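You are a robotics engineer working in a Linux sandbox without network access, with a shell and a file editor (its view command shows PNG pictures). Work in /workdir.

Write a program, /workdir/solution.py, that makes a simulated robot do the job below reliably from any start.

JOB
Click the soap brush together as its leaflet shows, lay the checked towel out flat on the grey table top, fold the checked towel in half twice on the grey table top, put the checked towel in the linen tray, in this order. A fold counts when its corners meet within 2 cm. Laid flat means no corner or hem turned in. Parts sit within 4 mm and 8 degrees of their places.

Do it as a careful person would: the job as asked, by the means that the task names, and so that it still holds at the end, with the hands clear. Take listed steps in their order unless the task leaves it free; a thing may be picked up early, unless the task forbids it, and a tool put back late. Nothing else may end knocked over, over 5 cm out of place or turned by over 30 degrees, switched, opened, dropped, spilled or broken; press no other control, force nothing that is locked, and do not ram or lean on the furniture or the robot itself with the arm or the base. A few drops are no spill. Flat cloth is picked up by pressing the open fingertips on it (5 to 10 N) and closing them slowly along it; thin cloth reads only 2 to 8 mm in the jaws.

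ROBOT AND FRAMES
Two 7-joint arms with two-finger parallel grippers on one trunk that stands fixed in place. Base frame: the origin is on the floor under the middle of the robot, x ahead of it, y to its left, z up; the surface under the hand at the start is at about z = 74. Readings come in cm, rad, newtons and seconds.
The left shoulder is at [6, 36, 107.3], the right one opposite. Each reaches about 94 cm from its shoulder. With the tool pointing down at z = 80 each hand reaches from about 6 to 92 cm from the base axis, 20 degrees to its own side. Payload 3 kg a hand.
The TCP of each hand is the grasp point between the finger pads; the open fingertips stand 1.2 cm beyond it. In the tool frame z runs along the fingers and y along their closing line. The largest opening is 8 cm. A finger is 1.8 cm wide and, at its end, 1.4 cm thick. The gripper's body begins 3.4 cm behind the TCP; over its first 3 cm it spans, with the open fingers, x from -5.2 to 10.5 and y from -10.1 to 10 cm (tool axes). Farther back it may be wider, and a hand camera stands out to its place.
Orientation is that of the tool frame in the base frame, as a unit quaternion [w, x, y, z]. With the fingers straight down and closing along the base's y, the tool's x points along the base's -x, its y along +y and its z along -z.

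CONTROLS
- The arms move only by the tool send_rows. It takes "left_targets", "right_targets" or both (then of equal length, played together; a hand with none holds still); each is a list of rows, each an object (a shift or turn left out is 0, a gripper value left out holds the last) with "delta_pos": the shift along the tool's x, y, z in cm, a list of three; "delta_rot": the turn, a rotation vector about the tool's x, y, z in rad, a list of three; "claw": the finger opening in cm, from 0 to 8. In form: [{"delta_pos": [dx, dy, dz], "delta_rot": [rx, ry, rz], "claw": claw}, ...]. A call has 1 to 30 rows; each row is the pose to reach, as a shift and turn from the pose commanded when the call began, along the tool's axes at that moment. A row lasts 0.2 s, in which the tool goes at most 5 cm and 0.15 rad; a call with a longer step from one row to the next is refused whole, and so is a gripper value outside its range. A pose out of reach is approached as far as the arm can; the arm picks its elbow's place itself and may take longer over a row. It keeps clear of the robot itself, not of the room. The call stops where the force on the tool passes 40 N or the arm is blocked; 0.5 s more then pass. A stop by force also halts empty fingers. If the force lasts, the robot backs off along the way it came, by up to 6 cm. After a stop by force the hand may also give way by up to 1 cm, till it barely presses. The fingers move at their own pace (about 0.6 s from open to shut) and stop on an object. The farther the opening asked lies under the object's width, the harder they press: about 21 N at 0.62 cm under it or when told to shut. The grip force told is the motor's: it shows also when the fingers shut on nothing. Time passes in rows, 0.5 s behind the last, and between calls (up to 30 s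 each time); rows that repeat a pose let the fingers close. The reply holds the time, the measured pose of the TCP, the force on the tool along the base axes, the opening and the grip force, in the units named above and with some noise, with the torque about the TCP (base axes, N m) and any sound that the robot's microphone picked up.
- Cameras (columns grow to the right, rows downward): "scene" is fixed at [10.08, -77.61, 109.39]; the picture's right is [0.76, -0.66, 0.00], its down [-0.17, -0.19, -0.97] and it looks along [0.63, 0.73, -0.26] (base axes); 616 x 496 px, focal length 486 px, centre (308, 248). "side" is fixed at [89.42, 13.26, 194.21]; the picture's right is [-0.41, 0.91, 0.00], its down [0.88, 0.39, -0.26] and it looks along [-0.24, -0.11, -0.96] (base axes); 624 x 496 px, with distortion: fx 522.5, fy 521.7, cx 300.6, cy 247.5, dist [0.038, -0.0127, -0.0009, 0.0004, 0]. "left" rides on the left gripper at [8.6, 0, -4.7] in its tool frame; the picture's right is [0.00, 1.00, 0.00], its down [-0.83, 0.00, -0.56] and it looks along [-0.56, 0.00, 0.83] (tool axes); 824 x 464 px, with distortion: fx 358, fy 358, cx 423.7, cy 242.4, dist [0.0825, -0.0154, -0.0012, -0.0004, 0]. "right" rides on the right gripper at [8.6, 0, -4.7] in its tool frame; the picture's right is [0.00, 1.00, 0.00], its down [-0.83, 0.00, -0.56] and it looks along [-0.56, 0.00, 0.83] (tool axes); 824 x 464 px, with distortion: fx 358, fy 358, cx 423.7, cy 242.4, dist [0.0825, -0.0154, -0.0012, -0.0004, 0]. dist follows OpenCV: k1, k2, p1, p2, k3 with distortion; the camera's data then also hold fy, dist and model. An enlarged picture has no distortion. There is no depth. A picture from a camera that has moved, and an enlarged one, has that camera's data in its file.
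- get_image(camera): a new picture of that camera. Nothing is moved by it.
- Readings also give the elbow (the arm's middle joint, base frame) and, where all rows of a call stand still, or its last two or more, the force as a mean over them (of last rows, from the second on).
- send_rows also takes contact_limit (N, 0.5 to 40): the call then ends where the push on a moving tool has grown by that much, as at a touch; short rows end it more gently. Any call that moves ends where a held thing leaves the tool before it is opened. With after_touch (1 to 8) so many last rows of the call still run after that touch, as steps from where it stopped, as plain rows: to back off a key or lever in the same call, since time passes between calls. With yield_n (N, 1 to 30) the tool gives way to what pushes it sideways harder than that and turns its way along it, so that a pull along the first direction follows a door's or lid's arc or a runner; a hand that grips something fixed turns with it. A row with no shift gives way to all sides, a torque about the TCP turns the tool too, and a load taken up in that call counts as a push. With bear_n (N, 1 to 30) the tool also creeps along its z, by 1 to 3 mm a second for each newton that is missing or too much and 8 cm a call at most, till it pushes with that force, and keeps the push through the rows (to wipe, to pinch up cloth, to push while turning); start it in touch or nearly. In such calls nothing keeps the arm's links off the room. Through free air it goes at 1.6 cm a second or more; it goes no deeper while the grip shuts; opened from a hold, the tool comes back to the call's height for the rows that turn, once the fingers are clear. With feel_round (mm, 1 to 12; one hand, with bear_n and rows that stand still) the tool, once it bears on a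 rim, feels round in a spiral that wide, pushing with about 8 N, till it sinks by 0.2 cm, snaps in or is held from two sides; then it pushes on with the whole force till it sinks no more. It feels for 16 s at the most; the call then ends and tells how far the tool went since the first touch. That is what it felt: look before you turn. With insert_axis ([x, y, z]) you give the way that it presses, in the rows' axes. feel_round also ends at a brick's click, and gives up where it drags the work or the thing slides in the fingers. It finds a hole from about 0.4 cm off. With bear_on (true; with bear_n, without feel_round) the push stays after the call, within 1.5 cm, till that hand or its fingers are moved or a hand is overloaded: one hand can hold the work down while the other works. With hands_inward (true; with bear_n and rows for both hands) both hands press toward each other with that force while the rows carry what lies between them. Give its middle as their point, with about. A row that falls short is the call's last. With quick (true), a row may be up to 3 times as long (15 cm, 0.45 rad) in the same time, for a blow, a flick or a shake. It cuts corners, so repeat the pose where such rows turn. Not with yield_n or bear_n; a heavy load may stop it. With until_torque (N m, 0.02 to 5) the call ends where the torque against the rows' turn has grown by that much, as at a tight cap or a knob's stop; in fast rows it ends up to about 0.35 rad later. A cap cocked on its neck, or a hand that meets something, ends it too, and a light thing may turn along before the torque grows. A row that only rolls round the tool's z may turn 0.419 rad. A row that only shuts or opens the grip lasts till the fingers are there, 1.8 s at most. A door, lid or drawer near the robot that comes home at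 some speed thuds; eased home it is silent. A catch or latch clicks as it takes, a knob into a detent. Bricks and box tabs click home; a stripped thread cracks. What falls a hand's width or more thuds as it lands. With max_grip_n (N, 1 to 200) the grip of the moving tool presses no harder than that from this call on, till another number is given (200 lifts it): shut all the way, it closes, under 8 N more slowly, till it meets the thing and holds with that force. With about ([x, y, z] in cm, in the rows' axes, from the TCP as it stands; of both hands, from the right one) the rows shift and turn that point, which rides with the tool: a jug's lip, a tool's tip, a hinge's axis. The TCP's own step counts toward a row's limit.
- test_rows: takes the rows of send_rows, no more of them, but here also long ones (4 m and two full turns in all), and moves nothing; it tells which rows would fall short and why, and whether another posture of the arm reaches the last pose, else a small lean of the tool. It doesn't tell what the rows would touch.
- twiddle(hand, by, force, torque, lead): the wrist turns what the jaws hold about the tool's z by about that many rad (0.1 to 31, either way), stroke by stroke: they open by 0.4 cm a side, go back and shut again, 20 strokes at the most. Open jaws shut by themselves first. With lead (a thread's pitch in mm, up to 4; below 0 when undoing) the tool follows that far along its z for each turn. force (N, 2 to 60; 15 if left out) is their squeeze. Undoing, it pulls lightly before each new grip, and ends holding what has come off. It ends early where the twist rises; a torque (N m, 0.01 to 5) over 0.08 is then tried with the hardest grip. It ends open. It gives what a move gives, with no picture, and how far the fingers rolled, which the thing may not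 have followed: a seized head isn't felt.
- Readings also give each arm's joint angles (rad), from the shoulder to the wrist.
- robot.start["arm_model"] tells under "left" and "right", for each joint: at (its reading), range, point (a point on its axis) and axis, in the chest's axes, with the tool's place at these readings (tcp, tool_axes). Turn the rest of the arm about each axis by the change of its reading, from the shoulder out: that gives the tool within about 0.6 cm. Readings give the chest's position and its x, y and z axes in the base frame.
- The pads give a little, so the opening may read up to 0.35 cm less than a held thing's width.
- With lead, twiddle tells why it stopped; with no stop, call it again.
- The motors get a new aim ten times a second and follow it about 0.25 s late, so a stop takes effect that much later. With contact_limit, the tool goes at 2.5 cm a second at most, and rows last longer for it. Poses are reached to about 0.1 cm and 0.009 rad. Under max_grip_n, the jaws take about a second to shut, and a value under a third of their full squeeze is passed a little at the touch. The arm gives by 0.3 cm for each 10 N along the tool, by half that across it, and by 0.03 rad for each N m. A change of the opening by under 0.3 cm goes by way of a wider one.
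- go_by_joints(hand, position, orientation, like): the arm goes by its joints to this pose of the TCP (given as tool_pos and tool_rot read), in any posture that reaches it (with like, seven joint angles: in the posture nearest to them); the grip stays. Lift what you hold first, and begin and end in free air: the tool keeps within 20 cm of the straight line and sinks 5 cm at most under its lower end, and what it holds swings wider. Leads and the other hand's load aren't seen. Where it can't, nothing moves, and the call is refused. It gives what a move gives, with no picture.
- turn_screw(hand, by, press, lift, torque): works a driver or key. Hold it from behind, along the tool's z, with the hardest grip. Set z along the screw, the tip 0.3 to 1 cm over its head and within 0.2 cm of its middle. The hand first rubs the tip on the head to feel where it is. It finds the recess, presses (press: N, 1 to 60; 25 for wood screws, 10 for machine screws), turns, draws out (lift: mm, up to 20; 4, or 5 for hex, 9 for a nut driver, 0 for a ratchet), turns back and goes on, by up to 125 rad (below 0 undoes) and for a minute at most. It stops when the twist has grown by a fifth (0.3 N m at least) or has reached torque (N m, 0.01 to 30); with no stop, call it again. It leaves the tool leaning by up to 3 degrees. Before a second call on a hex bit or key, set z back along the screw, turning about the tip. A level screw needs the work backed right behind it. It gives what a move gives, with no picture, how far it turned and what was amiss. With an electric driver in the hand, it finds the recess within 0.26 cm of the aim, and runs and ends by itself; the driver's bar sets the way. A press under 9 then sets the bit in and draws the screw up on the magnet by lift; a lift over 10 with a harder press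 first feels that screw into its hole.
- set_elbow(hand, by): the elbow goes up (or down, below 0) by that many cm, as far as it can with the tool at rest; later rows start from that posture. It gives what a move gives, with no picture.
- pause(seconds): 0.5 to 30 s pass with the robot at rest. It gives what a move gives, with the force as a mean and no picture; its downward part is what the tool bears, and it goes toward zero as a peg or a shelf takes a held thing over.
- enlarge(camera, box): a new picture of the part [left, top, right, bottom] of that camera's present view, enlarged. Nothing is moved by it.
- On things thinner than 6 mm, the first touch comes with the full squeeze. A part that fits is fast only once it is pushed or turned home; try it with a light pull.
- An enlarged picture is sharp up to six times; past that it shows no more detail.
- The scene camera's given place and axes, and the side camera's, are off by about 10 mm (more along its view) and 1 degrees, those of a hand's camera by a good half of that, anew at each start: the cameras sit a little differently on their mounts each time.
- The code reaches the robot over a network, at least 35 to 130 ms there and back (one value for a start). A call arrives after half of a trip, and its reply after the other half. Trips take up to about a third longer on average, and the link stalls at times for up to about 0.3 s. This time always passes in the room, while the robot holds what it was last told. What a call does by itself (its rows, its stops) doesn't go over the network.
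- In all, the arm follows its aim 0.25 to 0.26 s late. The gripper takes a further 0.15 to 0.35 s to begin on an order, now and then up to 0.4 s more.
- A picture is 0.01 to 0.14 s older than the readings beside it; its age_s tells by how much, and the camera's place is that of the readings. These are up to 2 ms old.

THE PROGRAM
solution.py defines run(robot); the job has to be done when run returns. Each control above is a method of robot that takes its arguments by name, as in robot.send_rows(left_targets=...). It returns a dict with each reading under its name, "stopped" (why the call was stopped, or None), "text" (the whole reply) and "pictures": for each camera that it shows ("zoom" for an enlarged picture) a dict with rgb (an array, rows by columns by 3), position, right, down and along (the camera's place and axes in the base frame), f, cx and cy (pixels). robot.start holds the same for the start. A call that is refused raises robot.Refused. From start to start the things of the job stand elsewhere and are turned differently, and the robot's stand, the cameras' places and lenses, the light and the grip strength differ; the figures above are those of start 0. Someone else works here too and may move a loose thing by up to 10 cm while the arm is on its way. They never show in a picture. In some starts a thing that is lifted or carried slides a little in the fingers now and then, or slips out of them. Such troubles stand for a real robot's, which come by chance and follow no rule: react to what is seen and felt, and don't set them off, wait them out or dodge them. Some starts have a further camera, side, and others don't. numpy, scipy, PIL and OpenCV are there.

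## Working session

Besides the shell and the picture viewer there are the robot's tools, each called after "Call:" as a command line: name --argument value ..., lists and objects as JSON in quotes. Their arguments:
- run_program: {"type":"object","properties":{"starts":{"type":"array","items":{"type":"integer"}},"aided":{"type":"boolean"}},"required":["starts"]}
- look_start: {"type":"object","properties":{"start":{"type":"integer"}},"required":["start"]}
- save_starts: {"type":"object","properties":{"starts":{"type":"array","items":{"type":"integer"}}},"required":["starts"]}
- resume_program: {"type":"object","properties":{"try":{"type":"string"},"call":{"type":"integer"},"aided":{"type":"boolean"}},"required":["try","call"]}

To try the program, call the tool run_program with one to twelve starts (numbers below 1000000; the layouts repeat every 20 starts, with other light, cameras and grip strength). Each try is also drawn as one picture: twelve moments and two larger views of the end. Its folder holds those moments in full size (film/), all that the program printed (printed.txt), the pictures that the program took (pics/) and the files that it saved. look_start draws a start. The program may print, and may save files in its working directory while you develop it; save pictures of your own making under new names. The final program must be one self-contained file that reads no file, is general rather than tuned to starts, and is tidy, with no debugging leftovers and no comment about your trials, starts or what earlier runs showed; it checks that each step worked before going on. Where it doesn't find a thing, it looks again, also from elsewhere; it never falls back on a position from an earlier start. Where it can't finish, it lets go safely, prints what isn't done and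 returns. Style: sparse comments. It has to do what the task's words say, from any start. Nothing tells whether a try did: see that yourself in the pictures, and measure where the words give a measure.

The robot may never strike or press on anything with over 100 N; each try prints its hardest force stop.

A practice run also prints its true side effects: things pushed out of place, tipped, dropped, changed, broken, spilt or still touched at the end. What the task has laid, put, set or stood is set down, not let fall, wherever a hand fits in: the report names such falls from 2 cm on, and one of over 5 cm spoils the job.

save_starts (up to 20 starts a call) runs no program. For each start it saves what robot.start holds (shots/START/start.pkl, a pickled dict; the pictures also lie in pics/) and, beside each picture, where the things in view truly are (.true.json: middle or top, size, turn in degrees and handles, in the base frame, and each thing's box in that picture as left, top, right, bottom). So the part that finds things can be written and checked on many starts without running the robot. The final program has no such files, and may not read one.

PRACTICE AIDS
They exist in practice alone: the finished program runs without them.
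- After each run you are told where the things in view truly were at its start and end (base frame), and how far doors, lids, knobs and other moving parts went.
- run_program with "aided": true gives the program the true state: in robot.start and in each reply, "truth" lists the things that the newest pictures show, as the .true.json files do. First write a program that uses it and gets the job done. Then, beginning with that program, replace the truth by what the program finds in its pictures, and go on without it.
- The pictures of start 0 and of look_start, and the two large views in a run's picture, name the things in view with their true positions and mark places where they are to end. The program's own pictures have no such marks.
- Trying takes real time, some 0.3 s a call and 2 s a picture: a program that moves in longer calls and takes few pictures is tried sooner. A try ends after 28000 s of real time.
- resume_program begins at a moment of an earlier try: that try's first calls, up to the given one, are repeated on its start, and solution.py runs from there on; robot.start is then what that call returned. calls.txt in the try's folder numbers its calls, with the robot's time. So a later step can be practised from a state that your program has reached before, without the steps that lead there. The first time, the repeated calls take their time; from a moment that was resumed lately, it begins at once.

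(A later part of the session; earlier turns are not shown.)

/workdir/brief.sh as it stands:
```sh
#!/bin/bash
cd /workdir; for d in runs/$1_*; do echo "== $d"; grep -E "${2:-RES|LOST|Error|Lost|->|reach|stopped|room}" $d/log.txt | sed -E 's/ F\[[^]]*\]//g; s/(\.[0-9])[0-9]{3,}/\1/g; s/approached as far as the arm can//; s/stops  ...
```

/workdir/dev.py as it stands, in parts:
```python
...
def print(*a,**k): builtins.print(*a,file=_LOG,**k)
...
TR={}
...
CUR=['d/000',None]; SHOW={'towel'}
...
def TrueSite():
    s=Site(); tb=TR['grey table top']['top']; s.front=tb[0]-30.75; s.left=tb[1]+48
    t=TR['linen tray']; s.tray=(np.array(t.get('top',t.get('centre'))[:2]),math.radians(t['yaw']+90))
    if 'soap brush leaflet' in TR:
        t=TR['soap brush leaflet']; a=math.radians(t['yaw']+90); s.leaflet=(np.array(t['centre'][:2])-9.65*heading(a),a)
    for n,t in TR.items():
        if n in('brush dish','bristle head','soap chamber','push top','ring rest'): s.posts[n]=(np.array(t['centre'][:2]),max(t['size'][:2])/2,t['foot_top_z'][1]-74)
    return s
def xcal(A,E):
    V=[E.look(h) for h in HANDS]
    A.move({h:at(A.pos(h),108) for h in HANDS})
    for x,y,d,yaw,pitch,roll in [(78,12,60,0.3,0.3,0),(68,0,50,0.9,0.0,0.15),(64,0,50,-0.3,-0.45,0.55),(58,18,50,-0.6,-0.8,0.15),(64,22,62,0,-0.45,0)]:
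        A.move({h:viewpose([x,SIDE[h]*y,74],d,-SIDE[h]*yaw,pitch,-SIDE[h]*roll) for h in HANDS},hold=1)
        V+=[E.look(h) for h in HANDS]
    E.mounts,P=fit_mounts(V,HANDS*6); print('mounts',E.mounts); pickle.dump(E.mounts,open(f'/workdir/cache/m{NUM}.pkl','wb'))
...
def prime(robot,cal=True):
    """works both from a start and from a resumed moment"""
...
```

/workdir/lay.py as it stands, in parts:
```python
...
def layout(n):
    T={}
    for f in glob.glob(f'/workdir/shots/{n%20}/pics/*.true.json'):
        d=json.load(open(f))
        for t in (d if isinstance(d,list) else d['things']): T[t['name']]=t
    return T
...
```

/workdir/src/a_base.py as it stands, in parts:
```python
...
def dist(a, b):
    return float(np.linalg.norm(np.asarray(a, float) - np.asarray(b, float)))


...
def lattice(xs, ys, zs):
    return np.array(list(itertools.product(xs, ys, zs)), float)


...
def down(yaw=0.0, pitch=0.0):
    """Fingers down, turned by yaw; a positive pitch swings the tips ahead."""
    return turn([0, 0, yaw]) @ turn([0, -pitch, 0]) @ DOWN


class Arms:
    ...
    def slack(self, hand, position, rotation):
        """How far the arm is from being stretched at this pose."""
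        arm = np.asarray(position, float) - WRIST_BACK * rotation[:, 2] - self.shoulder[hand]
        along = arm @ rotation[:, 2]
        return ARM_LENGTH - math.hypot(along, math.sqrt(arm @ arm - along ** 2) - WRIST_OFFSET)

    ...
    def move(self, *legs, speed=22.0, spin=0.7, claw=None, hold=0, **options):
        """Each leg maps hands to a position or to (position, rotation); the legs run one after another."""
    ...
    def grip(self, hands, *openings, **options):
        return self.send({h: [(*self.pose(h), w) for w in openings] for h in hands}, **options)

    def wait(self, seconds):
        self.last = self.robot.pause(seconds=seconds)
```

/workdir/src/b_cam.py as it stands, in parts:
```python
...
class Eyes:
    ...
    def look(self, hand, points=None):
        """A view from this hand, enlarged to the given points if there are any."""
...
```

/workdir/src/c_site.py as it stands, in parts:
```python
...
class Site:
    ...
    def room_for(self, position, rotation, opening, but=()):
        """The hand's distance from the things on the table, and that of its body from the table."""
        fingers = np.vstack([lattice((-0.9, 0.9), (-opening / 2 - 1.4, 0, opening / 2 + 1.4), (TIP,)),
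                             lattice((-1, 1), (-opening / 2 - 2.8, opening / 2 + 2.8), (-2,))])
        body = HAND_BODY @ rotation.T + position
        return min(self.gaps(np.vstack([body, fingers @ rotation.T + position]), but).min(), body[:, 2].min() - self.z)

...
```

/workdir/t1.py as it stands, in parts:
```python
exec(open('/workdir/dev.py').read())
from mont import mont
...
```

```bash
cd /workdir && cat mont.py && python3 mont.py v/a.jpg 2 800 start0/pics/000_scene.png start0/pics/000_side.png start0/pics/000_left.png start0/pics/000_right.png; ./brief.sh 021 '.' 200 | head -70
```

```text
import sys,cv2,numpy as np
def mont(ims,cols,w=None,labels=None):
    ims=[cv2.imread(i) if isinstance(i,str) else i for i in ims]
    if w:
        h=w*np.median([i.shape[0]/i.shape[1] for i in ims])
        ks=[min(w/i.shape[1],h/i.shape[0]) for i in ims]
        ims=[cv2.resize(i,None,fx=k,fy=k,interpolation=cv2.INTER_AREA if k<1 else cv2.INTER_CUBIC) for i,k in zip(ims,ks)]
    H=max(i.shape[0] for i in ims);W=max(i.shape[1] for i in ims)
    rows=(len(ims)+cols-1)//cols
    o=np.zeros((rows*H,cols*W,3),np.uint8)
    for k,i in enumerate(ims):
        y,x=k//cols*H,k%cols*W
        o[y:y+i.shape[0],x:x+i.shape[1]]=i
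        if labels: cv2.putText(o,str(labels[k]),(x+4,y+16),0,0.5,(0,0,255),2)
    return o
if __name__=='__main__':
    import os
    fs=[f for f in sys.argv[4:] if os.path.exists(f)]
    if os.path.exists(sys.argv[1]): os.remove(sys.argv[1])
    cv2.imwrite(sys.argv[1],mont(fs,int(sys.argv[2]),int(sys.argv[3]),[f.split('/')[1].split('start')[-1]+':'+f.split('/')[-1][:-4] for f in fs]))
== runs/021_start36
1 [1|141.1] prime l:[55.7,38.5,100.0] w4.01 g0 r:[56.8,7.3,115.4] w7.98 g0
     truth ([[49.5,29.1,74.1],[82.1,29.5,74.3],[82.8,-17.3,74.3],[50.8,-17.5,74.1]],0.95)
room [65.45  8.35] 0.0
5 [4|144.9] overview l:[38.1,54.3,110.1] w4.01 g0 r:[58.9,8.4,113.9] w7.98 g0
6 [4|145.7] overview r:[58.9,8.4,113.9] w7.98 g0
     sheet mid [66.59  6.24] L[46.41 47.34] W[32.98 32.98] rag 1.4 blunt 0.6 area 1535
8 [7|151.0] pinch<lay_again l:[53.1,26.1,76.7] w5.02 g0 r:[53.4,-14.0,76.9] w4.94 g0
9 [9|152.2] pinch<lay_again l:[53.0,26.0,75.8] w5.02 g0 r:[53.8,-13.8,75.8] w4.94 g0
10 [18|158.8] pinch<lay_again l:[53.1,24.4,75.4] w0.25 g4 r:[53.8,-12.2,75.4] w0.27 g4
11 [20|160.1] pinch<lay_again l:[53.0,24.4,75.4] w0.24 g5 r:[53.7,-12.2,75.4] w0.26 g5
12 [28|164.2] lay<lay_again l:[78.3,25.6,115.2] w0.24 g5 r:[78.2,-9.2,115.2] w0.26 g5
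13 [30|166.1] stretch<lay l:[78.4,27.7,115.2] w0.25 g5 r:[78.2,-11.3,115.2] w0.26 g5 touch
    stretch -> 38.9
14 [38|171.3] lay<lay_again l:[53.1,27.4,78.8] w0.26 g4 r:[53.2,-10.7,78.6] w0.26 g6
     truth ([[52.4,28.0,75.0],[81.2,31.8,74.3],[81.1,-15.2,74.4],[53.1,-11.5,75.0]],0.92)
16 [42|172.8] smooth_out<smooth l:[54.4,26.1,75.9] w0.26 g5 r:[54.5,-9.4,75.8] w0.26 g4
17 [51|178.8] smooth_out<smooth l:[54.4,26.1,75.8] w2.02 g0 r:[54.5,-9.4,75.7] w1.97 g0
18 [55|180.6] smooth_out<smooth l:[50.2,30.2,75.7] w1.95 g0 r:[50.4,-13.5,75.7] w1.93 g0
19 [63|186.5] overview l:[38.1,54.6,109.6] w2.03 g0 r:[58.8,8.2,113.6] w1.97 g0
20 [64|188.1] overview r:[58.8,8.1,113.6] w8.0 g0
     truth ([[48.0,31.8,74.2],[81.2,31.6,74.3],[81.2,-15.2,74.4],[48.5,-15.6,74.1]],0.98)
     sheet mid [64.97  7.82] L[47.57 48.82] W[33.56 33.17] rag 2.4 blunt 1.8 area 1642
22 [67|192.1] pinch<lay_again l:[78.0,28.7,76.5] w5.03 g0 r:[77.6,-12.3,76.8] w4.97 g0
23 [69|193.2] pinch<lay_again l:[78.2,28.6,75.7] w5.03 g0 r:[77.6,-12.3,75.6] w4.97 g0
24 [85|199.9] pinch<lay_again l:[78.3,26.9,75.4] w0.29 g4 r:[77.7,-10.8,75.4] w0.15 g1
25 [87|201.2] pinch<lay_again l:[78.2,26.9,75.4] w0.29 g3 r:[77.7,-10.8,75.4] w0.12 g1
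26 [98|205.3] lay<lay_again l:[52.5,26.2,115.2] w0.29 g4 r:[52.7,-9.5,115.2] w0.08 g0
27 [106|208.8] stretch<lay l:[52.4,31.4,115.2] w0.29 g4 r:[52.6,-14.7,115.2] w0.08 g0
    stretch -> 46.0
28 [120|213.2] lay<lay_again l:[77.8,30.8,78.6] w0.29 g3 r:[77.9,-14.2,78.7] w0.08 g0
     truth ([[54.0,37.4,74.1],[78.4,31.4,75.5],[60.8,29.0,74.1],[54.6,11.3,74.1]],0.37)
30 [127|214.7] smooth_out<smooth l:[76.5,29.6,75.9] w0.29 g4 r:[76.8,-13.0,75.9] w0.08 g0
31 [133|216.3] smooth_out<smooth l:[76.4,29.5,75.8] w1.99 g0 r:[76.8,-12.9,75.6] w1.95 g0
32 [141|218.1] smooth_out<smooth l:[80.8,33.7,75.7] w1.96 g0 r:[80.9,-16.9,75.6] w1.8 g0
33 [146|221.9] overview l:[38.0,54.4,109.6] w2.03 g0 r:[59.1,8.2,113.7] w1.99 g0
34 [146|223.5] overview r:[59.2,8.1,113.7] w7.98 g0
     truth ([[52.7,40.8,74.4],[83.0,34.2,74.1],[61.1,28.9,74.1],[54.7,11.4,74.1]],0.41)
     sheet mid [64.58 31.34] L[34.14 34.25] W[23.92 25.63] rag 8.9 blunt 12.2 area 602
36 [152|231.4] pinch<lay_again l:[52.5,22.3,91.0] w4.99 g0 r:[57.1,13.7,91.5] w4.97 g0 left hand out of reach, : row 18 (row 18: the arm would meet the other arm; sh right hand out of reach, approache
37 [153|232.2] pinch<lay_again l:[52.5,22.3,90.9] w4.99 g0 r:[57.1,13.7,91.4] w4.97 g0 left hand out of reach, : row 1 (row 1: the arm would meet the other arm; shor right hand out of reach, approache
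LOST the hand did not get down to the towel
38 [153|233.0] release<let_go l:[52.5,22.3,91.0] w4.99 g0 r:[57.0,13.7,91.5] w4.97 g0 
39 [156|237.4] overview l:[38.0,54.4,110.0] w4.99 g0 r:[58.9,8.3,113.8] w4.97 g0 
40 [156|238.7] overview r:[58.9,8.3,113.9] w7.97 g0 
     sheet mid [64.59 31.41] L[33.9  34.49] W[24.02 25.61] rag 9.2 blunt 12.4 area 603
42 [161|244.3] pinch<lay_again l:[79.4,32.9,77.0] w4.99 g0 r:[56.1,15.2,76.8] w4.99 g0 
43 [163|245.4] pinch<lay_again l:[79.4,33.0,76.0] w4.99 g0 r:[55.9,15.2,75.7] w4.99 g0 
44 [176|252.0] pinch<lay_again l:[78.3,31.8,75.6] w0.3 g3 r:[57.3,16.3,75.4] w0.29 g6 
45 [179|253.2] pinch<lay_again l:[78.2,31.8,75.6] w0.3 g3 r:[57.2,16.3,75.4] w0.29 g6 
46 [187|256.6] lay<lay_again l:[52.4,20.4,115.2] w0.3 g2 r:[52.5,-3.9,115.1] w0.28 g6 
47 [198|261.6] stretch<lay l:[52.4,31.4,115.2] w0.33 g3 r:[52.4,-14.5,115.0] w0.3 g6 
    stretch -> 45.8
48 [211|266.1] lay<lay_again l:[77.9,30.9,78.6] w0.33 g3 r:[77.9,-14.4,78.6] w0.28 g6 
     truth ([[54.3,18.3,74.3],[77.9,31.8,75.5],[56.9,-2.7,74.1],[78.6,-15.1,75.5]],0.51)
50 [219|267.5] smooth_out<smooth l:[77.1,30.2,76.0] w0.32 g2 r:[77.1,-13.7,76.0] w0.28 g6 
51 [223|269.1] smooth_out<smooth l:[77.1,30.1,75.6] w2.01 g0 r:[77.1,-13.7,75.8] w1.99 g0 
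52 [227|270.7] smooth_out<smooth l:[80.8,33.5,75.5] w2.0 g0 r:[80.6,-17.3,75.4] w2.02 g1 
53 [233|277.3] overview l:[41.2,53.0,108.6] w1.99 g0 r:[60.5,6.8,111.8] w1.98 g0 
54 [234|278.5] overview l:[38.3,54.4,110.2] w1.99 g0 r:[58.9,8.6,113.6] w1.98 g0 
55 [235|279.9] overview r:[59.0,8.5,113.6] w8.01 g0 
     truth ([[56.4,17.5,74.3],[86.4,31.4,74.1],[59.3,-5.3,74.1],[80.4,-18.4,74.1]],0.55)
     sheet mid [70.13  7.35] L[50.69 50.09] W[28.28 28.51] rag 9.4 blunt 12.8 area 913
```

View /workdir/v/a.jpg

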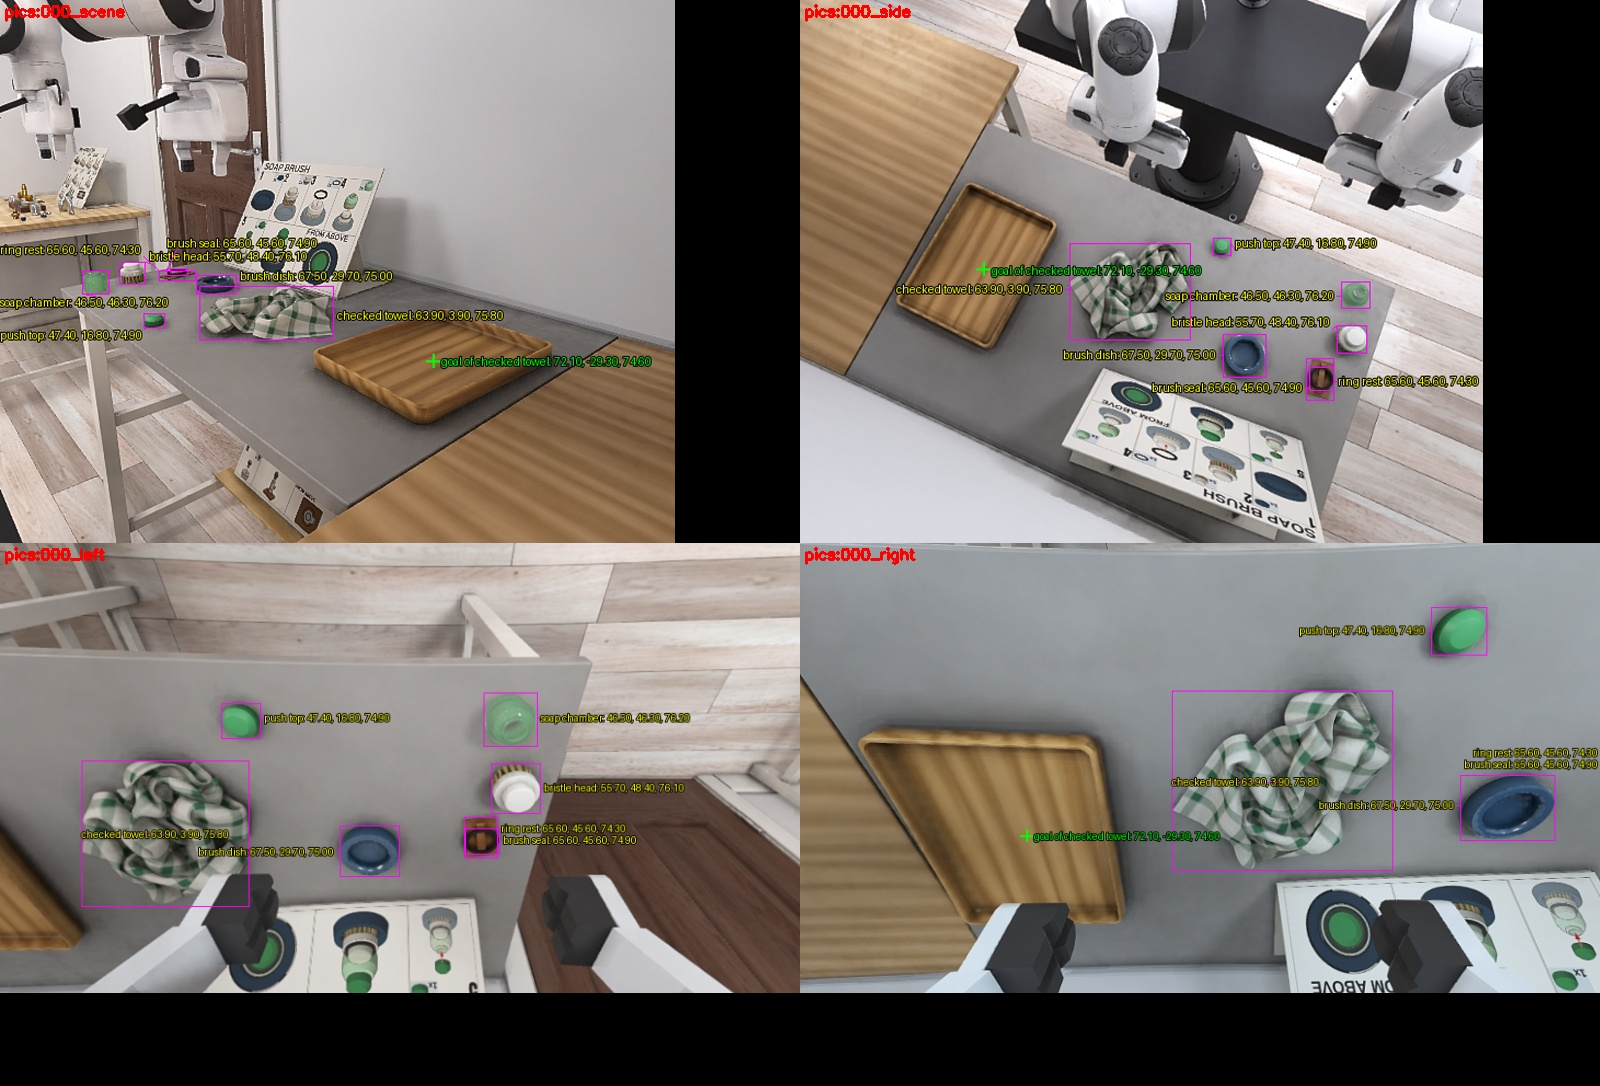

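```bash
cd /workdir && ls runs | awk -F_ '{print $1}' | uniq -c | tr '\n' ' '; for r in 011 016 018 019 020; do for d in $(ls -d runs/${r}_* | head -2); do echo == $d; grep -E "pinch" $d/log.txt | grep -E "w0\." | sed -E 's/ F\[[^]]*\]//g' | cut -c1-140 | head -8; done; done; ls runs/021_start36; sed -n 80,92p runs/021_start36/calls.txt | cut -c1-200
```

```text
      1 002       1 003       1 004       1 005       4 006       6 007       6 008       1 009       1 010       1 011       1 012       1 013       1 014       1 015       1 016       1 017       1 018       1 019       8 020       1 021 == runs/011_start36
6 [100|120.3] shut<pinch r:[66.6,12.0,75.4] w0.31 g3
== runs/016_start36
7 [17|154.1] pinch l:[79.7,28.1,75.4] w0.42 g3 r:[80.4,-15.9,75.4] w0.01 g17
17 [60|179.3] pinch l:[52.8,26.4,75.4] w0.31 g5
== runs/018_start36
7 [24|152.4] pinch l:[65.9,27.3,75.4] w0.48 g2 r:[66.9,-14.4,75.4] w0.34 g4
8 [28|154.1] pinch l:[65.9,27.3,75.4] w0.25 g21 r:[66.8,-14.4,75.4] w0.33 g3
17 [60|172.9] pinch r:[63.0,6.6,75.4] w0.39 g21
18 [63|174.1] pinch r:[63.0,6.5,75.4] w0.39 g21
== runs/019_start36
7 [25|152.3] pinch l:[65.9,27.3,75.4] w0.56 g4 r:[66.8,-14.4,75.4] w0.34 g3
8 [30|153.5] pinch l:[65.9,27.3,75.4] w0.46 g3 r:[66.8,-14.4,75.4] w0.31 g3
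17 [79|175.9] pinch r:[62.9,6.7,75.4] w0.61 g5
18 [81|177.1] pinch r:[62.9,6.6,75.5] w0.53 g4
== runs/020_start0
34 [51|50.7] pinch<unravel r:[67.6,-7.2,75.4] w0.29 g3 stops so far: 1, the hardest at 40 N
35 [54|51.9] pinch<unravel r:[67.5,-7.2,75.4] w0.29 g3 stops so far: 1, the hardest at 40 N
42 [97|69.3] pinch<unravel l:[59.7,17.2,75.5] w0.19 g22 stops so far: 1, the hardest at 40 N
43 [99|70.5] pinch<unravel l:[59.7,17.2,75.6] w0.19 g21 stops so far: 1, the hardest at 40 N
52 [143|93.9] pinch<unravel r:[64.8,0.2,75.4] w0.27 g21 stops so far: 1, the hardest at 40 N
53 [145|95.1] pinch<unravel r:[64.6,0.0,75.4] w0.27 g21 stops so far: 1, the hardest at 40 N
63 [193|123.6] pinch<unravel r:[47.6,-9.0,75.4] w0.3 g6 stops so far: 1, the hardest at 40 N
64 [196|124.8] pinch<unravel r:[47.5,-9.1,75.5] w0.3 g5 stops so far: 1, the hardest at 40 N
== runs/020_start10
39 [56|56.2] pinch<unravel r:[47.8,-15.7,75.4] w0.2 g21
40 [59|57.3] pinch<unravel r:[47.7,-15.7,75.6] w0.17 g35
47 [120|75.3] pinch<unravel l:[54.6,2.5,75.4] w0.24 g22
48 [123|76.4] pinch<unravel l:[54.5,2.6,75.4] w0.25 g35
57 [184|101.9] pinch<unravel r:[52.0,-13.0,75.4] w0.28 g22
58 [186|103.1] pinch<unravel r:[51.9,-13.1,75.4] w0.23 g35
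69 [229|128.2] pinch<unravel r:[39.7,-26.1,75.6] w0.25 g35 stops so far: 1, the hardest at 40 N
76 [269|144.4] pinch<unravel l:[44.7,3.5,75.2] w0.45 g25 stops so far: 2, the hardest at 40 N stopped in row 3 (left hand): the force on the
calls.txt
d
film
film.png
log.txt
pics
printed.txt
solution.py
80 141.3 s get_image
81 141.4 s get_image
82 144.9 s send_rows
83 145.7 s send_rows
84 145.8 s enlarge
85 151.0 s send_rows
86 152.2 s send_rows
87 158.8 s send_rows
88 160.1 s send_rows
89 164.2 s send_rows
90 166.1 s send_rows
91 171.3 s send_rows
92 171.4 s enlarge
```

```bash
cd /workdir && ls runs/00[2-5]*/pics | head -80 | tr '\n' ' '; cat lay.py | head -30; python3 - <<'E'
import lay
for n in range(20):
    L=lay.layout(n); print(n,L['ring rest']['centre'],L['ring rest']['yaw'],L['ring rest']['size'],L['brush seal']['centre'],L['grey table top'].get('yaw'))
print(lay.layout(3))
E
cat cache/leaf.json | head -c 600
```

```text
runs/002_start10/pics: 000_left.json 000_left.png 000_right.json 000_right.png 000_scene.json 000_scene.png 000_side.json 000_side.png 001_zoom.json 001_zoom.png 002_zoom.json 002_zoom.png 003_zoom.json 003_zoom.png 004_zoom.json 004_zoom.png 005_zoom.json 005_zoom.png 006_zoom.json 006_zoom.png 007_zoom.json 007_zoom.png 009_right.json 009_right.png 010_zoom.json 010_zoom.png  runs/003_start10/pics: 000_left.json 000_left.png 000_right.json 000_right.png 000_scene.json 000_scene.png 000_side.json 000_side.png 005_zoom.json 005_zoom.png 006_right.json 006_right.png 008_right.json 008_right.png 012_zoom.json 012_zoom.png 013_right.json 013_right.png 015_left.json 015_left.png 018_left.json 018_left.png 020_left.json 020_left.png 023_left.json 023_left.png 025_left.json 025_left.png  runs/004_start10/pics: 000_left.json 000_left.png 000_right.json 000_right.png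 000_scene.json 000_scene.png 000_side.json 000_side.png 004_zoom.json 004_zoom.png 005_right.json 005_right.png 008_right.json 008_right.png 012_zoom.json 012_zoom.png  runs/005_start10/pics: 000_left.json 000_left.png 000_right.json import json,glob,numpy as np
def layout(n):
    T={}
    for f in glob.glob(f'/workdir/shots/{n%20}/pics/*.true.json'):
        d=json.load(open(f))
        for t in (d if isinstance(d,list) else d['things']): T[t['name']]=t
    return T
if __name__=='__main__':
  for n in range(20):
    T=layout(n); g=lambda k:[round(v) for v in T[k].get('centre',T[k].get('top'))[:2]] if k in T else None
    print(n,'x0',round(T['grey table top']['top'][0]-30.75),'ty',g('grey table top')[1],'tray',g('linen tray'),int(T['linen tray']['yaw']),'towel',g('checked towel'),'leaf',g('soap brush leaflet'),'dish',g('brush dish'),'rest',g('ring rest'),'head',g('bristle head'),'ch',g('soap chamber'),'top',g('push top'))
0 [65.6, 45.6, 74.3] -81.0 [4.4, 7.4, 0.7] [65.6, 45.6, 74.9] -90.0
1 [66.5, 25.2, 74.3] -61.0 [4.4, 7.4, 0.7] [66.5, 25.2, 74.9] -90.0
2 [81.3, 17.8, 74.3] -103.0 [4.4, 7.4, 0.7] [81.3, 17.8, 74.9] -90.0
3 [71.5, 46.1, 74.3] -111.0 [4.4, 7.4, 0.7] [71.5, 46.1, 74.9] -90.0
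4 [78.5, 33.5, 74.3] -71.0 [4.4, 7.4, 0.7] [78.5, 33.5, 74.9] -90.0
5 [67.0, 28.6, 74.3] -81.0 [4.4, 7.4, 0.7] [67.0, 28.6, 74.9] -90.0
6 [79.2, 40.6, 74.3] -115.0 [4.4, 7.4, 0.7] [79.2, 40.6, 74.9] -90.0
7 [69.2, 41.2, 74.3] -70.0 [4.4, 7.4, 0.7] [69.2, 41.2, 74.9] -90.0
8 [83.1, 37.0, 74.3] -96.0 [4.4, 7.4, 0.7] [83.1, 37.0, 74.9] -90.0
9 [69.3, 36.1, 74.3] -78.0 [4.4, 7.4, 0.7] [69.3, 36.1, 74.9] -90.0
10 [62.1, 33.2, 74.3] -78.0 [4.4, 7.4, 0.7] [62.1, 33.2, 74.9] -90.0
11 [81.9, 43.9, 74.3] -75.0 [4.4, 7.4, 0.7] [81.9, 43.9, 74.9] -90.0
12 [61.0, 30.9, 74.3] -119.0 [4.4, 7.4, 0.7] [61.0, 30.9, 74.9] -90.0
13 [70.1, 29.9, 74.3] -86.0 [4.4, 7.4, 0.7] [70.1, 29.9, 74.9] -90.0
14 [74.2, 35.4, 74.3] -91.0 [4.4, 7.4, 0.7] [74.2, 35.4, 74.9] -90.0
15 [59.8, 30.5, 74.3] -100.0 [4.4, 7.4, 0.7] [59.8, 30.5, 74.9] -90.0
16 [81.8, 43.0, 74.3] -111.0 [4.4, 7.4, 0.7] [81.8, 43.0, 74.9] -90.0
17 [85.6, 38.4, 74.3] -89.0 [4.4, 7.4, 0.7] [85.6, 38.4, 74.9] -90.0
18 [71.7, 26.4, 74.3] -64.0 [4.4, 7.4, 0.7] [71.7, 26.4, 74.9] -90.0
19 [83.3, 28.8, 74.3] -125.0 [4.4, 7.4, 0.7] [83.3, 28.8, 74.9] -90.0
{'brush dish': {'name': 'brush dish', 'centre': [68.2, 29.2, 75.0], 'size': [8.6, 8.6, 2.0], 'yaw': 172.0, 'tilt': 0, 'foot_top_z': [74.0, 76.0], 'box': [328, 309, 407, 375]}, 'bristle head': {'name': 'bristle head', 'centre': [59.6, 41.7, 76.1], 'size': [5.4, 5.4, 4.3], 'yaw': -32.0, 'tilt': 0, 'foot_top_z': [74.0, 78.3], 'box': [461, 257, 521, 322]}, 'brush seal': {'name': 'brush seal', 'centre': [71.5, 46.1, 74.9], 'size': [4.8, 4.8, 0.4], 'yaw': -111.0, 'tilt': 0, 'foot_top_z': [74.7, 75.1], 'box': [495, 347, 539, 377]}, 'soap chamber': {'name': 'soap chamber', 'centre': [47.5, 40.1, 76.2], 'size': [5.2, 5.2, 4.4], 'yaw': -72.0, 'tilt': 0, 'foot_top_z': [74.0, 78.4], 'box': [449, 131,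 522, 206]}, 'push top': {'name': 'push top', 'centre': [52.8, 49.6, 74.9], 'size': [3.6, 3.6, 1.9], 'yaw': -116.0, 'tilt': 0, 'foot_top_z': [74.0, 75.9], 'box': [564, 201, 613, 243]}, 'checked towel': {'name': 'checked towel', 'centre': [66.0, 1.5, 76.1], 'corners': [[58.5, 9.3, 75.5], [58.2, -9.0, 75.3], [73.8, -4.5, 74.2], [71.2, 11.1, 75.6]], 'top_z': 80.6, 'own_corners': [[64.7, 13.4, 74.1], [71.3, 5.0, 74.1], [73.6, 4.2, 74.1], [61.0, -8.5, 74.1]], 'lies_open': 0.2, 'box': [-36, 261, 216, 413]}, 'grey table top': {'name': 'grey table top', 'top': [72.7, 5.2, 74.0], 'size': [96.0, 61.5], 'yaw': -90.0}, 'linen tray': {'name': 'linen tray', 'centre': [66.1, -27.4, 75.4], 'size': [22.5, 30.5, 2.8], 'yaw': -89.0, 'tilt': 0, 'foot_top_z': [74.0, 76.8], 'box': [-37, 376, 4, 435]}, 'ring rest': {'name': 'ring rest', 'centre': [71.5, 46.1, 74.3], 'size': [4.4, 7.4, 0.7], 'yaw': -111.0, 'tilt': 0, 'foot_top_z': [74.0, 74.7], 'box': [484, 331, 550, 380]}, 'soap brush leaflet': {'name': 'soap brush leaflet', 'centre': [92.1, 22.7, 87.3], 'size': [42.0, 19.3, 26.5], 'yaw': -87.0, 'tilt': 0, 'foot_top_z': [74.0, 100.5], 'box': [211, 406, 490, 489]}}
{"16": {"soap brush leaflet": {"name": "soap brush leaflet", "centre": [95.3, 15.5, 87.3], "size": [42.0, 19.3, 26.5], "yaw": -96.0, "tilt": 0, "foot_top_z": [74.0, 100.5]}}, "3": {"soap brush leaflet": {"name": "soap brush leaflet", "centre": [92.1, 22.7, 87.3], "size": [42.0, 19.3, 26.5], "yaw": -87.0, "tilt": 0, "foot_top_z": [74.0, 100.5]}}, "6": {"soap brush leaflet": {"name": "soap brush leaflet", "centre": [102.5, 24.2, 87.3], "size": [42.0, 19.3, 26.5], "yaw": -89.0, "tilt": 0, "foot_top_z": [74.0, 100.5]}}, "11": {"soap brush leaflet": {"name": "soap brush leaflet", "centre": [96.1, 1
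```

```bash
cd /workdir && ls runs/020_start6/d | head -30 | tr '\n' ' '; python3 mont.py v/a.jpg 4 420 $(ls runs/020_start6/d/*.png | head -13 | grep -v scene); grep xcal runs/020_start6/log.txt | cut -c1-150; python3 - <<'E'
import pickle
for n in range(20):
    s=pickle.load(open(f'/workdir/shots/{n}/start.pkl','rb')); print(n,[round(v) for v in s['left_tool_pos']],[round(v) for v in s['right_tool_pos']],s['right_tool_rot'],list(s['pictures']))
E
```

```text
0 [39, 36, 105] [48, -5, 104] [0.0, 0.0, 1.0, 0.0] ['scene', 'right', 'left', 'side']
1 [61, 24, 108] [49, -21, 109] [0.0, 0.0, 1.0, 0.0] ['scene', 'right', 'left', 'side']
2 [59, 29, 104] [50, -20, 108] [0.0, 0.0, 1.0, 0.0] ['scene', 'right', 'left', 'side']
3 [44, 35, 98] [65, -3, 104] [0.0, 0.0, 1.0, 0.0] ['scene', 'right', 'left', 'side']
4 [52, 33, 108] [55, -19, 101] [0.0, -0.001, 1.0, 0.0] ['scene', 'right', 'left', 'side']
5 [50, 20, 101] [51, -18, 109] [0.0, 0.0, 1.0, 0.0] ['scene', 'right', 'left', 'side']
6 [57, 36, 106] [55, -19, 106] [0.0, 0.0, 1.0, 0.0] ['scene', 'right', 'left', 'side']
7 [46, 36, 99] [64, -14, 106] [0.0, 0.0, 1.0, 0.0] ['scene', 'right', 'left', 'side']
8 [56, 31, 100] [54, -21, 103] [0.0, -0.001, 1.0, 0.0] ['scene', 'right', 'left', 'side']
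9 [48, 37, 101] [54, -12, 107] [0.0, 0.0, 1.0, 0.0] ['scene', 'right', 'left', 'side']
10 [62, 23, 98] [49, -19, 101] [0.0, 0.0, 1.0, 0.0] ['scene', 'right', 'left', 'side']
11 [52, 42, 100] [67, -3, 99] [0.0, 0.0, 1.0, 0.0] ['scene', 'right', 'left', 'side']
12 [60, 33, 108] [56, -24, 98] [0.0, 0.0, 1.0, 0.0] ['scene', 'right', 'left', 'side']
13 [56, 22, 107] [60, -27, 101] [0.0, 0.0, 1.0, 0.0] ['scene', 'right', 'left', 'side']
14 [60, 22, 103] [52, -18, 99] [0.0, -0.001, 1.0, 0.0] ['scene', 'right', 'left', 'side']
15 [60, 33, 105] [63, -13, 102] [0.0, 0.0, 1.0, 0.0] ['scene', 'right', 'left', 'side']
16 [50, 40, 100] [41, -5, 106] [0.0, 0.0, 1.0, 0.0] ['scene', 'right', 'left', 'side']
17 [57, 31, 101] [65, -26, 102] [0.0, 0.0, 1.0, 0.0] ['scene', 'right', 'left', 'side']
18 [61, 22, 108] [58, -33, 103] [0.0, 0.0, 1.0, 0.0] ['scene', 'right', 'left', 'side']
19 [54, 23, 102] [58, -22, 104] [0.0, 0.0, 1.0, 0.0] ['scene', 'right', 'left', 'side']ls: cannot access 'runs/020_start6/d': No such file or directory
ls: cannot access 'runs/020_start6/d/*.png': No such file or directory
numpy/_core/fromnumeric.py:3860: RuntimeWarning: Mean of empty slice.
  return _methods._mean(a, axis=axis, dtype=dtype,
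numpy/_core/_methods.py:144: RuntimeWarning: invalid value encountered in scalar divide
  ret = ret.dtype.type(ret / rcount)
Traceback (most recent call last):
  File "/workdir/mont.py", line 20, in <module>
    cv2.imwrite(sys.argv[1],mont(fs,int(sys.argv[2]),int(sys.argv[3]),[f.split('/')[1].split('start')[-1]+':'+f.split('/')[-1][:-4] for f in fs]))
                            ~~~~^^^^^^^^^^^^^^^^^^^^^^^^^^^^^^^^^^^^^^^^^^^^^^^^^^^^^^^^^^^^^^^^^^^^^^^^^^^^^^^^^^^^^^^^^^^^^^^^^^^^^^^^^^^^^^^^^
  File "/workdir/mont.py", line 8, in mont
    H=max(i.shape[0] for i in ims);W=max(i.shape[1] for i in ims)
ValueError: max() iterable argument is empty
grep: runs/020_start6/log.txt: No such file or directory
```

View /workdir/v/a.jpg

```text
The path /workdir/v/a.jpg does not exist. Please provide a valid path.
```

```bash
cd /workdir && ls -d runs/020_*; for d in runs/020_*; do echo $d $(ls $d/d | grep -c xcal); done; D=runs/020_start10; python3 mont.py v/a.jpg 4 420 $(ls $D/d/*xcal*.png | head -12); grep xcal $D/log.txt | cut -c1-150
```

```text
runs/020_start0
runs/020_start10
runs/020_start11
runs/020_start14
runs/020_start16
runs/020_start3
runs/020_start5
runs/020_start7
runs/020_start0 0
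runs/020_start10 0
runs/020_start11 0
runs/020_start14 0
runs/020_start16 0
runs/020_start3 0
runs/020_start5 0
runs/020_start7 0
3 [3|1.3] xcal<prime l:[61.8,23.0,108.1] w8.02 g0 F[1,0,0] r:[48.6,-18.6,108.0] w8.01 g0 F[0,0,0]
4 [4|3.1] xcal<prime l:[42.3,23.1,109.5] w8.02 g0 F[0,1,0] r:[42.4,-23.0,109.5] w8.01 g0 F[0,-1,-2]
7 [7|5.1] xcal<prime l:[56.0,20.3,107.8] w8.02 g0 F[0,1,1] r:[55.8,-20.8,107.9] w8.01 g0 F[0,0,0]
10 [10|8.0] xcal<prime l:[62.4,21.5,109.7] w8.02 g0 F[0,0,0] r:[62.5,-21.1,109.5] w8.01 g0 F[-1,0,0]
13 [13|10.1] xcal<prime l:[68.3,31.0,111.9] w8.02 g0 F[1,-1,-1] r:[68.5,-31.0,112.1] w8.01 g0 F[0,1,1]
16 [16|12.3] xcal<prime l:[60.5,21.8,127.3] w8.02 g0 F[0,1,0] r:[60.6,-21.9,127.2] w8.01 g0 F[0,-1,0]ls: cannot access 'runs/020_start10/d/*xcal*.png': No such file or directory
numpy/_core/fromnumeric.py:3860: RuntimeWarning: Mean of empty slice.
  return _methods._mean(a, axis=axis, dtype=dtype,
numpy/_core/_methods.py:144: RuntimeWarning: invalid value encountered in scalar divide
  ret = ret.dtype.type(ret / rcount)
Traceback (most recent call last):
  File "/workdir/mont.py", line 20, in <module>
    cv2.imwrite(sys.argv[1],mont(fs,int(sys.argv[2]),int(sys.argv[3]),[f.split('/')[1].split('start')[-1]+':'+f.split('/')[-1][:-4] for f in fs]))
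                            ~~~~^^^^^^^^^^^^^^^^^^^^^^^^^^^^^^^^^^^^^^^^^^^^^^^^^^^^^^^^^^^^^^^^^^^^^^^^^^^^^^^^^^^^^^^^^^^^^^^^^^^^^^^^^^^^^^^^^
  File "/workdir/mont.py", line 8, in mont
    H=max(i.shape[0] for i in ims);W=max(i.shape[1] for i in ims)
ValueError: max() iterable argument is empty
```

View /workdir/v/a.jpg

```text
The path /workdir/v/a.jpg does not exist. Please provide a valid path.
```

```bash
cd /workdir && D=runs/020_start10; python3 mont.py v/a.jpg 4 420 $(ls $D/d/*prime*.png | head -12) 2>&1 | tail -1
```

```text
(no output)
```

View /workdir/v/a.jpg

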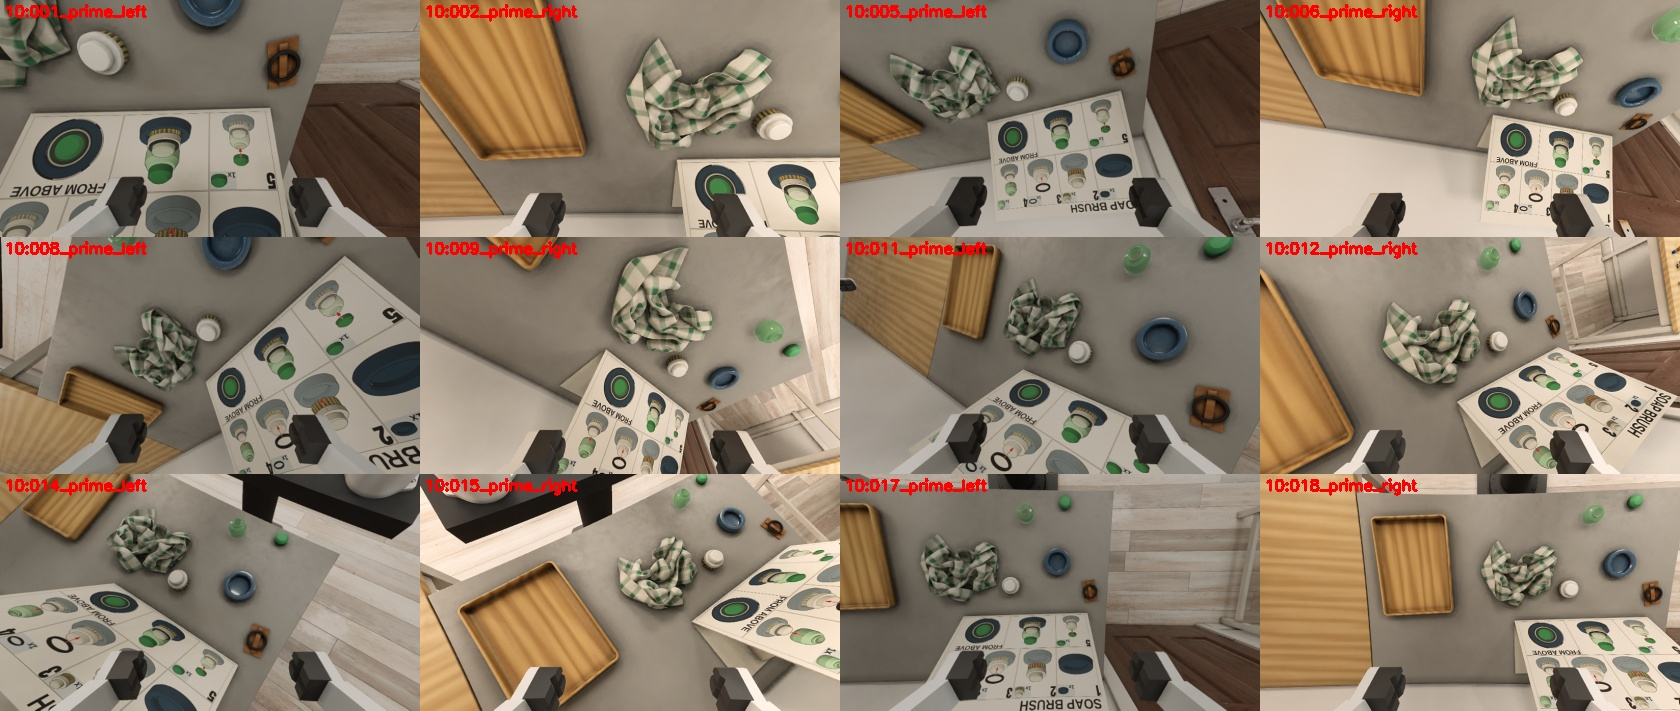

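```bash
cd /workdir && cat > solution.py <<'E'
exec(open('/workdir/dev.py').read())
P={'bristle head':(0,3.1,3.6,5.4,0.8,4.3),'brush seal':(0.7,-0.15,4.8,4.8,3.7,0.4),'soap chamber':(0,1.4,5.2,5.2,4.2,4.4),'push top':(0,0.35,3.6,3.6,8.0,1.9)}
@guarded
def run(robot):
    SHOW.clear()
    R,A,E=prime(robot,False); xcal(A,E); H='left'
    A.move({'right':(np.array([38,-46,110.]),down())})
    def xy(n): return np.array(TR[n]['centre'][:2])
    def pose(place,tip,yaw,pitch):
        r=down(yaw,pitch); return at(place,74+tip+0.6*abs(math.sin(pitch)))-TIP*r[:,2],r
    def best(S,place,tip,pitch,yaws,but,opening):
        o=[(min(S.room_for(*pose(place,tip,y,pitch),opening,but),2)-0.3*abs(y),y) for y in yaws if A.slack(H,*pose(place,tip,y,pitch))>1.5]
        return max(o)[1] if o else None
    def pic(tag,place,z0,z1):
        E.look(H,at(place,74)+lattice((-6,6),(-6,6),(z0,z1))); n=CUR[0]
        for e in('.png','.json'): os.rename(n+e,n[:6]+tag+e)
    stack=2.0
    for n,(foot,tip,w,dia,seat,hh) in P.items():
        k=n.split()[1]; op=min(8,w+2.6)
        for attempt in range(3):
            S=TrueSite(); p,q=xy(n),xy('brush dish')
            yaws=np.arange(-1.5,1.51,0.25); ys=[math.radians(TR['ring rest']['yaw']+90)] if k=='seal' else yaws
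            for pitch in np.arange(0,0.6,0.04):
                y0,y1=best(S,p,foot+tip,pitch,ys,(n,'ring rest') if k=='seal' else (n,),op),best(S,q,seat+tip,pitch,yaws,(n,'brush dish','bristle head','soap chamber','push top'),op)
                if y0 is not None and y1 is not None: break
            print('STANCE',k,y0,y1,pitch)
            if k=='head' and not attempt:
                A.go(H,pose(q,20,y1,pitch),pose(q,9,y1,pitch),claw=8,hold=1); pic('dish',q,0,2)
            A.go(H,pose(p,12,y0,pitch),pose(p,foot+hh+5,y0,pitch),claw=op,hold=1); pic(k,p,0,foot+hh)
            if dist(p,xy(n))<0.5: break
            print('MOVED',k,p,xy(n)); A.go(H,pose(p,12,y0,pitch))
        A.go(H,pose(p,foot+hh+0.8,y0,pitch)); A.go(H,pose(p,foot+tip,y0,pitch),contact_limit=5)
        A.grip([H],4.35 if k=='seal' else 0,max_grip_n=200); A.wait(0.5); pic(k+'_grip',p,0,foot+hh)
        up=max(stack,4.6)+1.0; q=xy('brush dish')
        A.go(H,pose(p,up+tip,y0,pitch),pose(q,up+tip,y1,pitch),pose(q,stack+0.8+tip,y1,pitch),speed=15,hold=1); pic(k+'_over',q,stack-1,stack+1+hh)
        print('HELD',k,np.array(TR[n]['centre'])-A.pos(H),TR[n]['tilt'],'dish',q,xy('brush dish'))
        A.heard=''; A.go(H,pose(q,seat+tip-0.6,y1,pitch),contact_limit=5,speed=1.5)
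        print('PUT',k,A.pos(H)[2]-pose(q,seat+tip,y1,pitch)[0][2],A.heard)
        A.grip([H],op); stack=max(stack,seat+hh); A.go(H,pose(q,stack+5,y1,pitch),hold=1); pic(k+'_done',q,0,stack)
        print('RES',k,np.array(TR[n]['centre'])-at(xy('brush dish'),74+seat+hh/2),TR[n]['tilt'])
        A.go(H,pose(q,max(12,stack+5),y1,pitch))
E
python3 - <<'E'
s=open('/workdir/dev.py').read()
s=s.replace("(58,18,50,-0.6,-0.8,0.15),(64,22,62,0,-0.45,0)]","(58,18,50,-0.6,-0.8,0.15),(52,26,56,0,-0.55,0),(70,22,62,0,-0.35,0)]").replace("HANDS*6","HANDS*7")
open('/workdir/dev.py','w').write(s)
E
```

```text
(no output)
```

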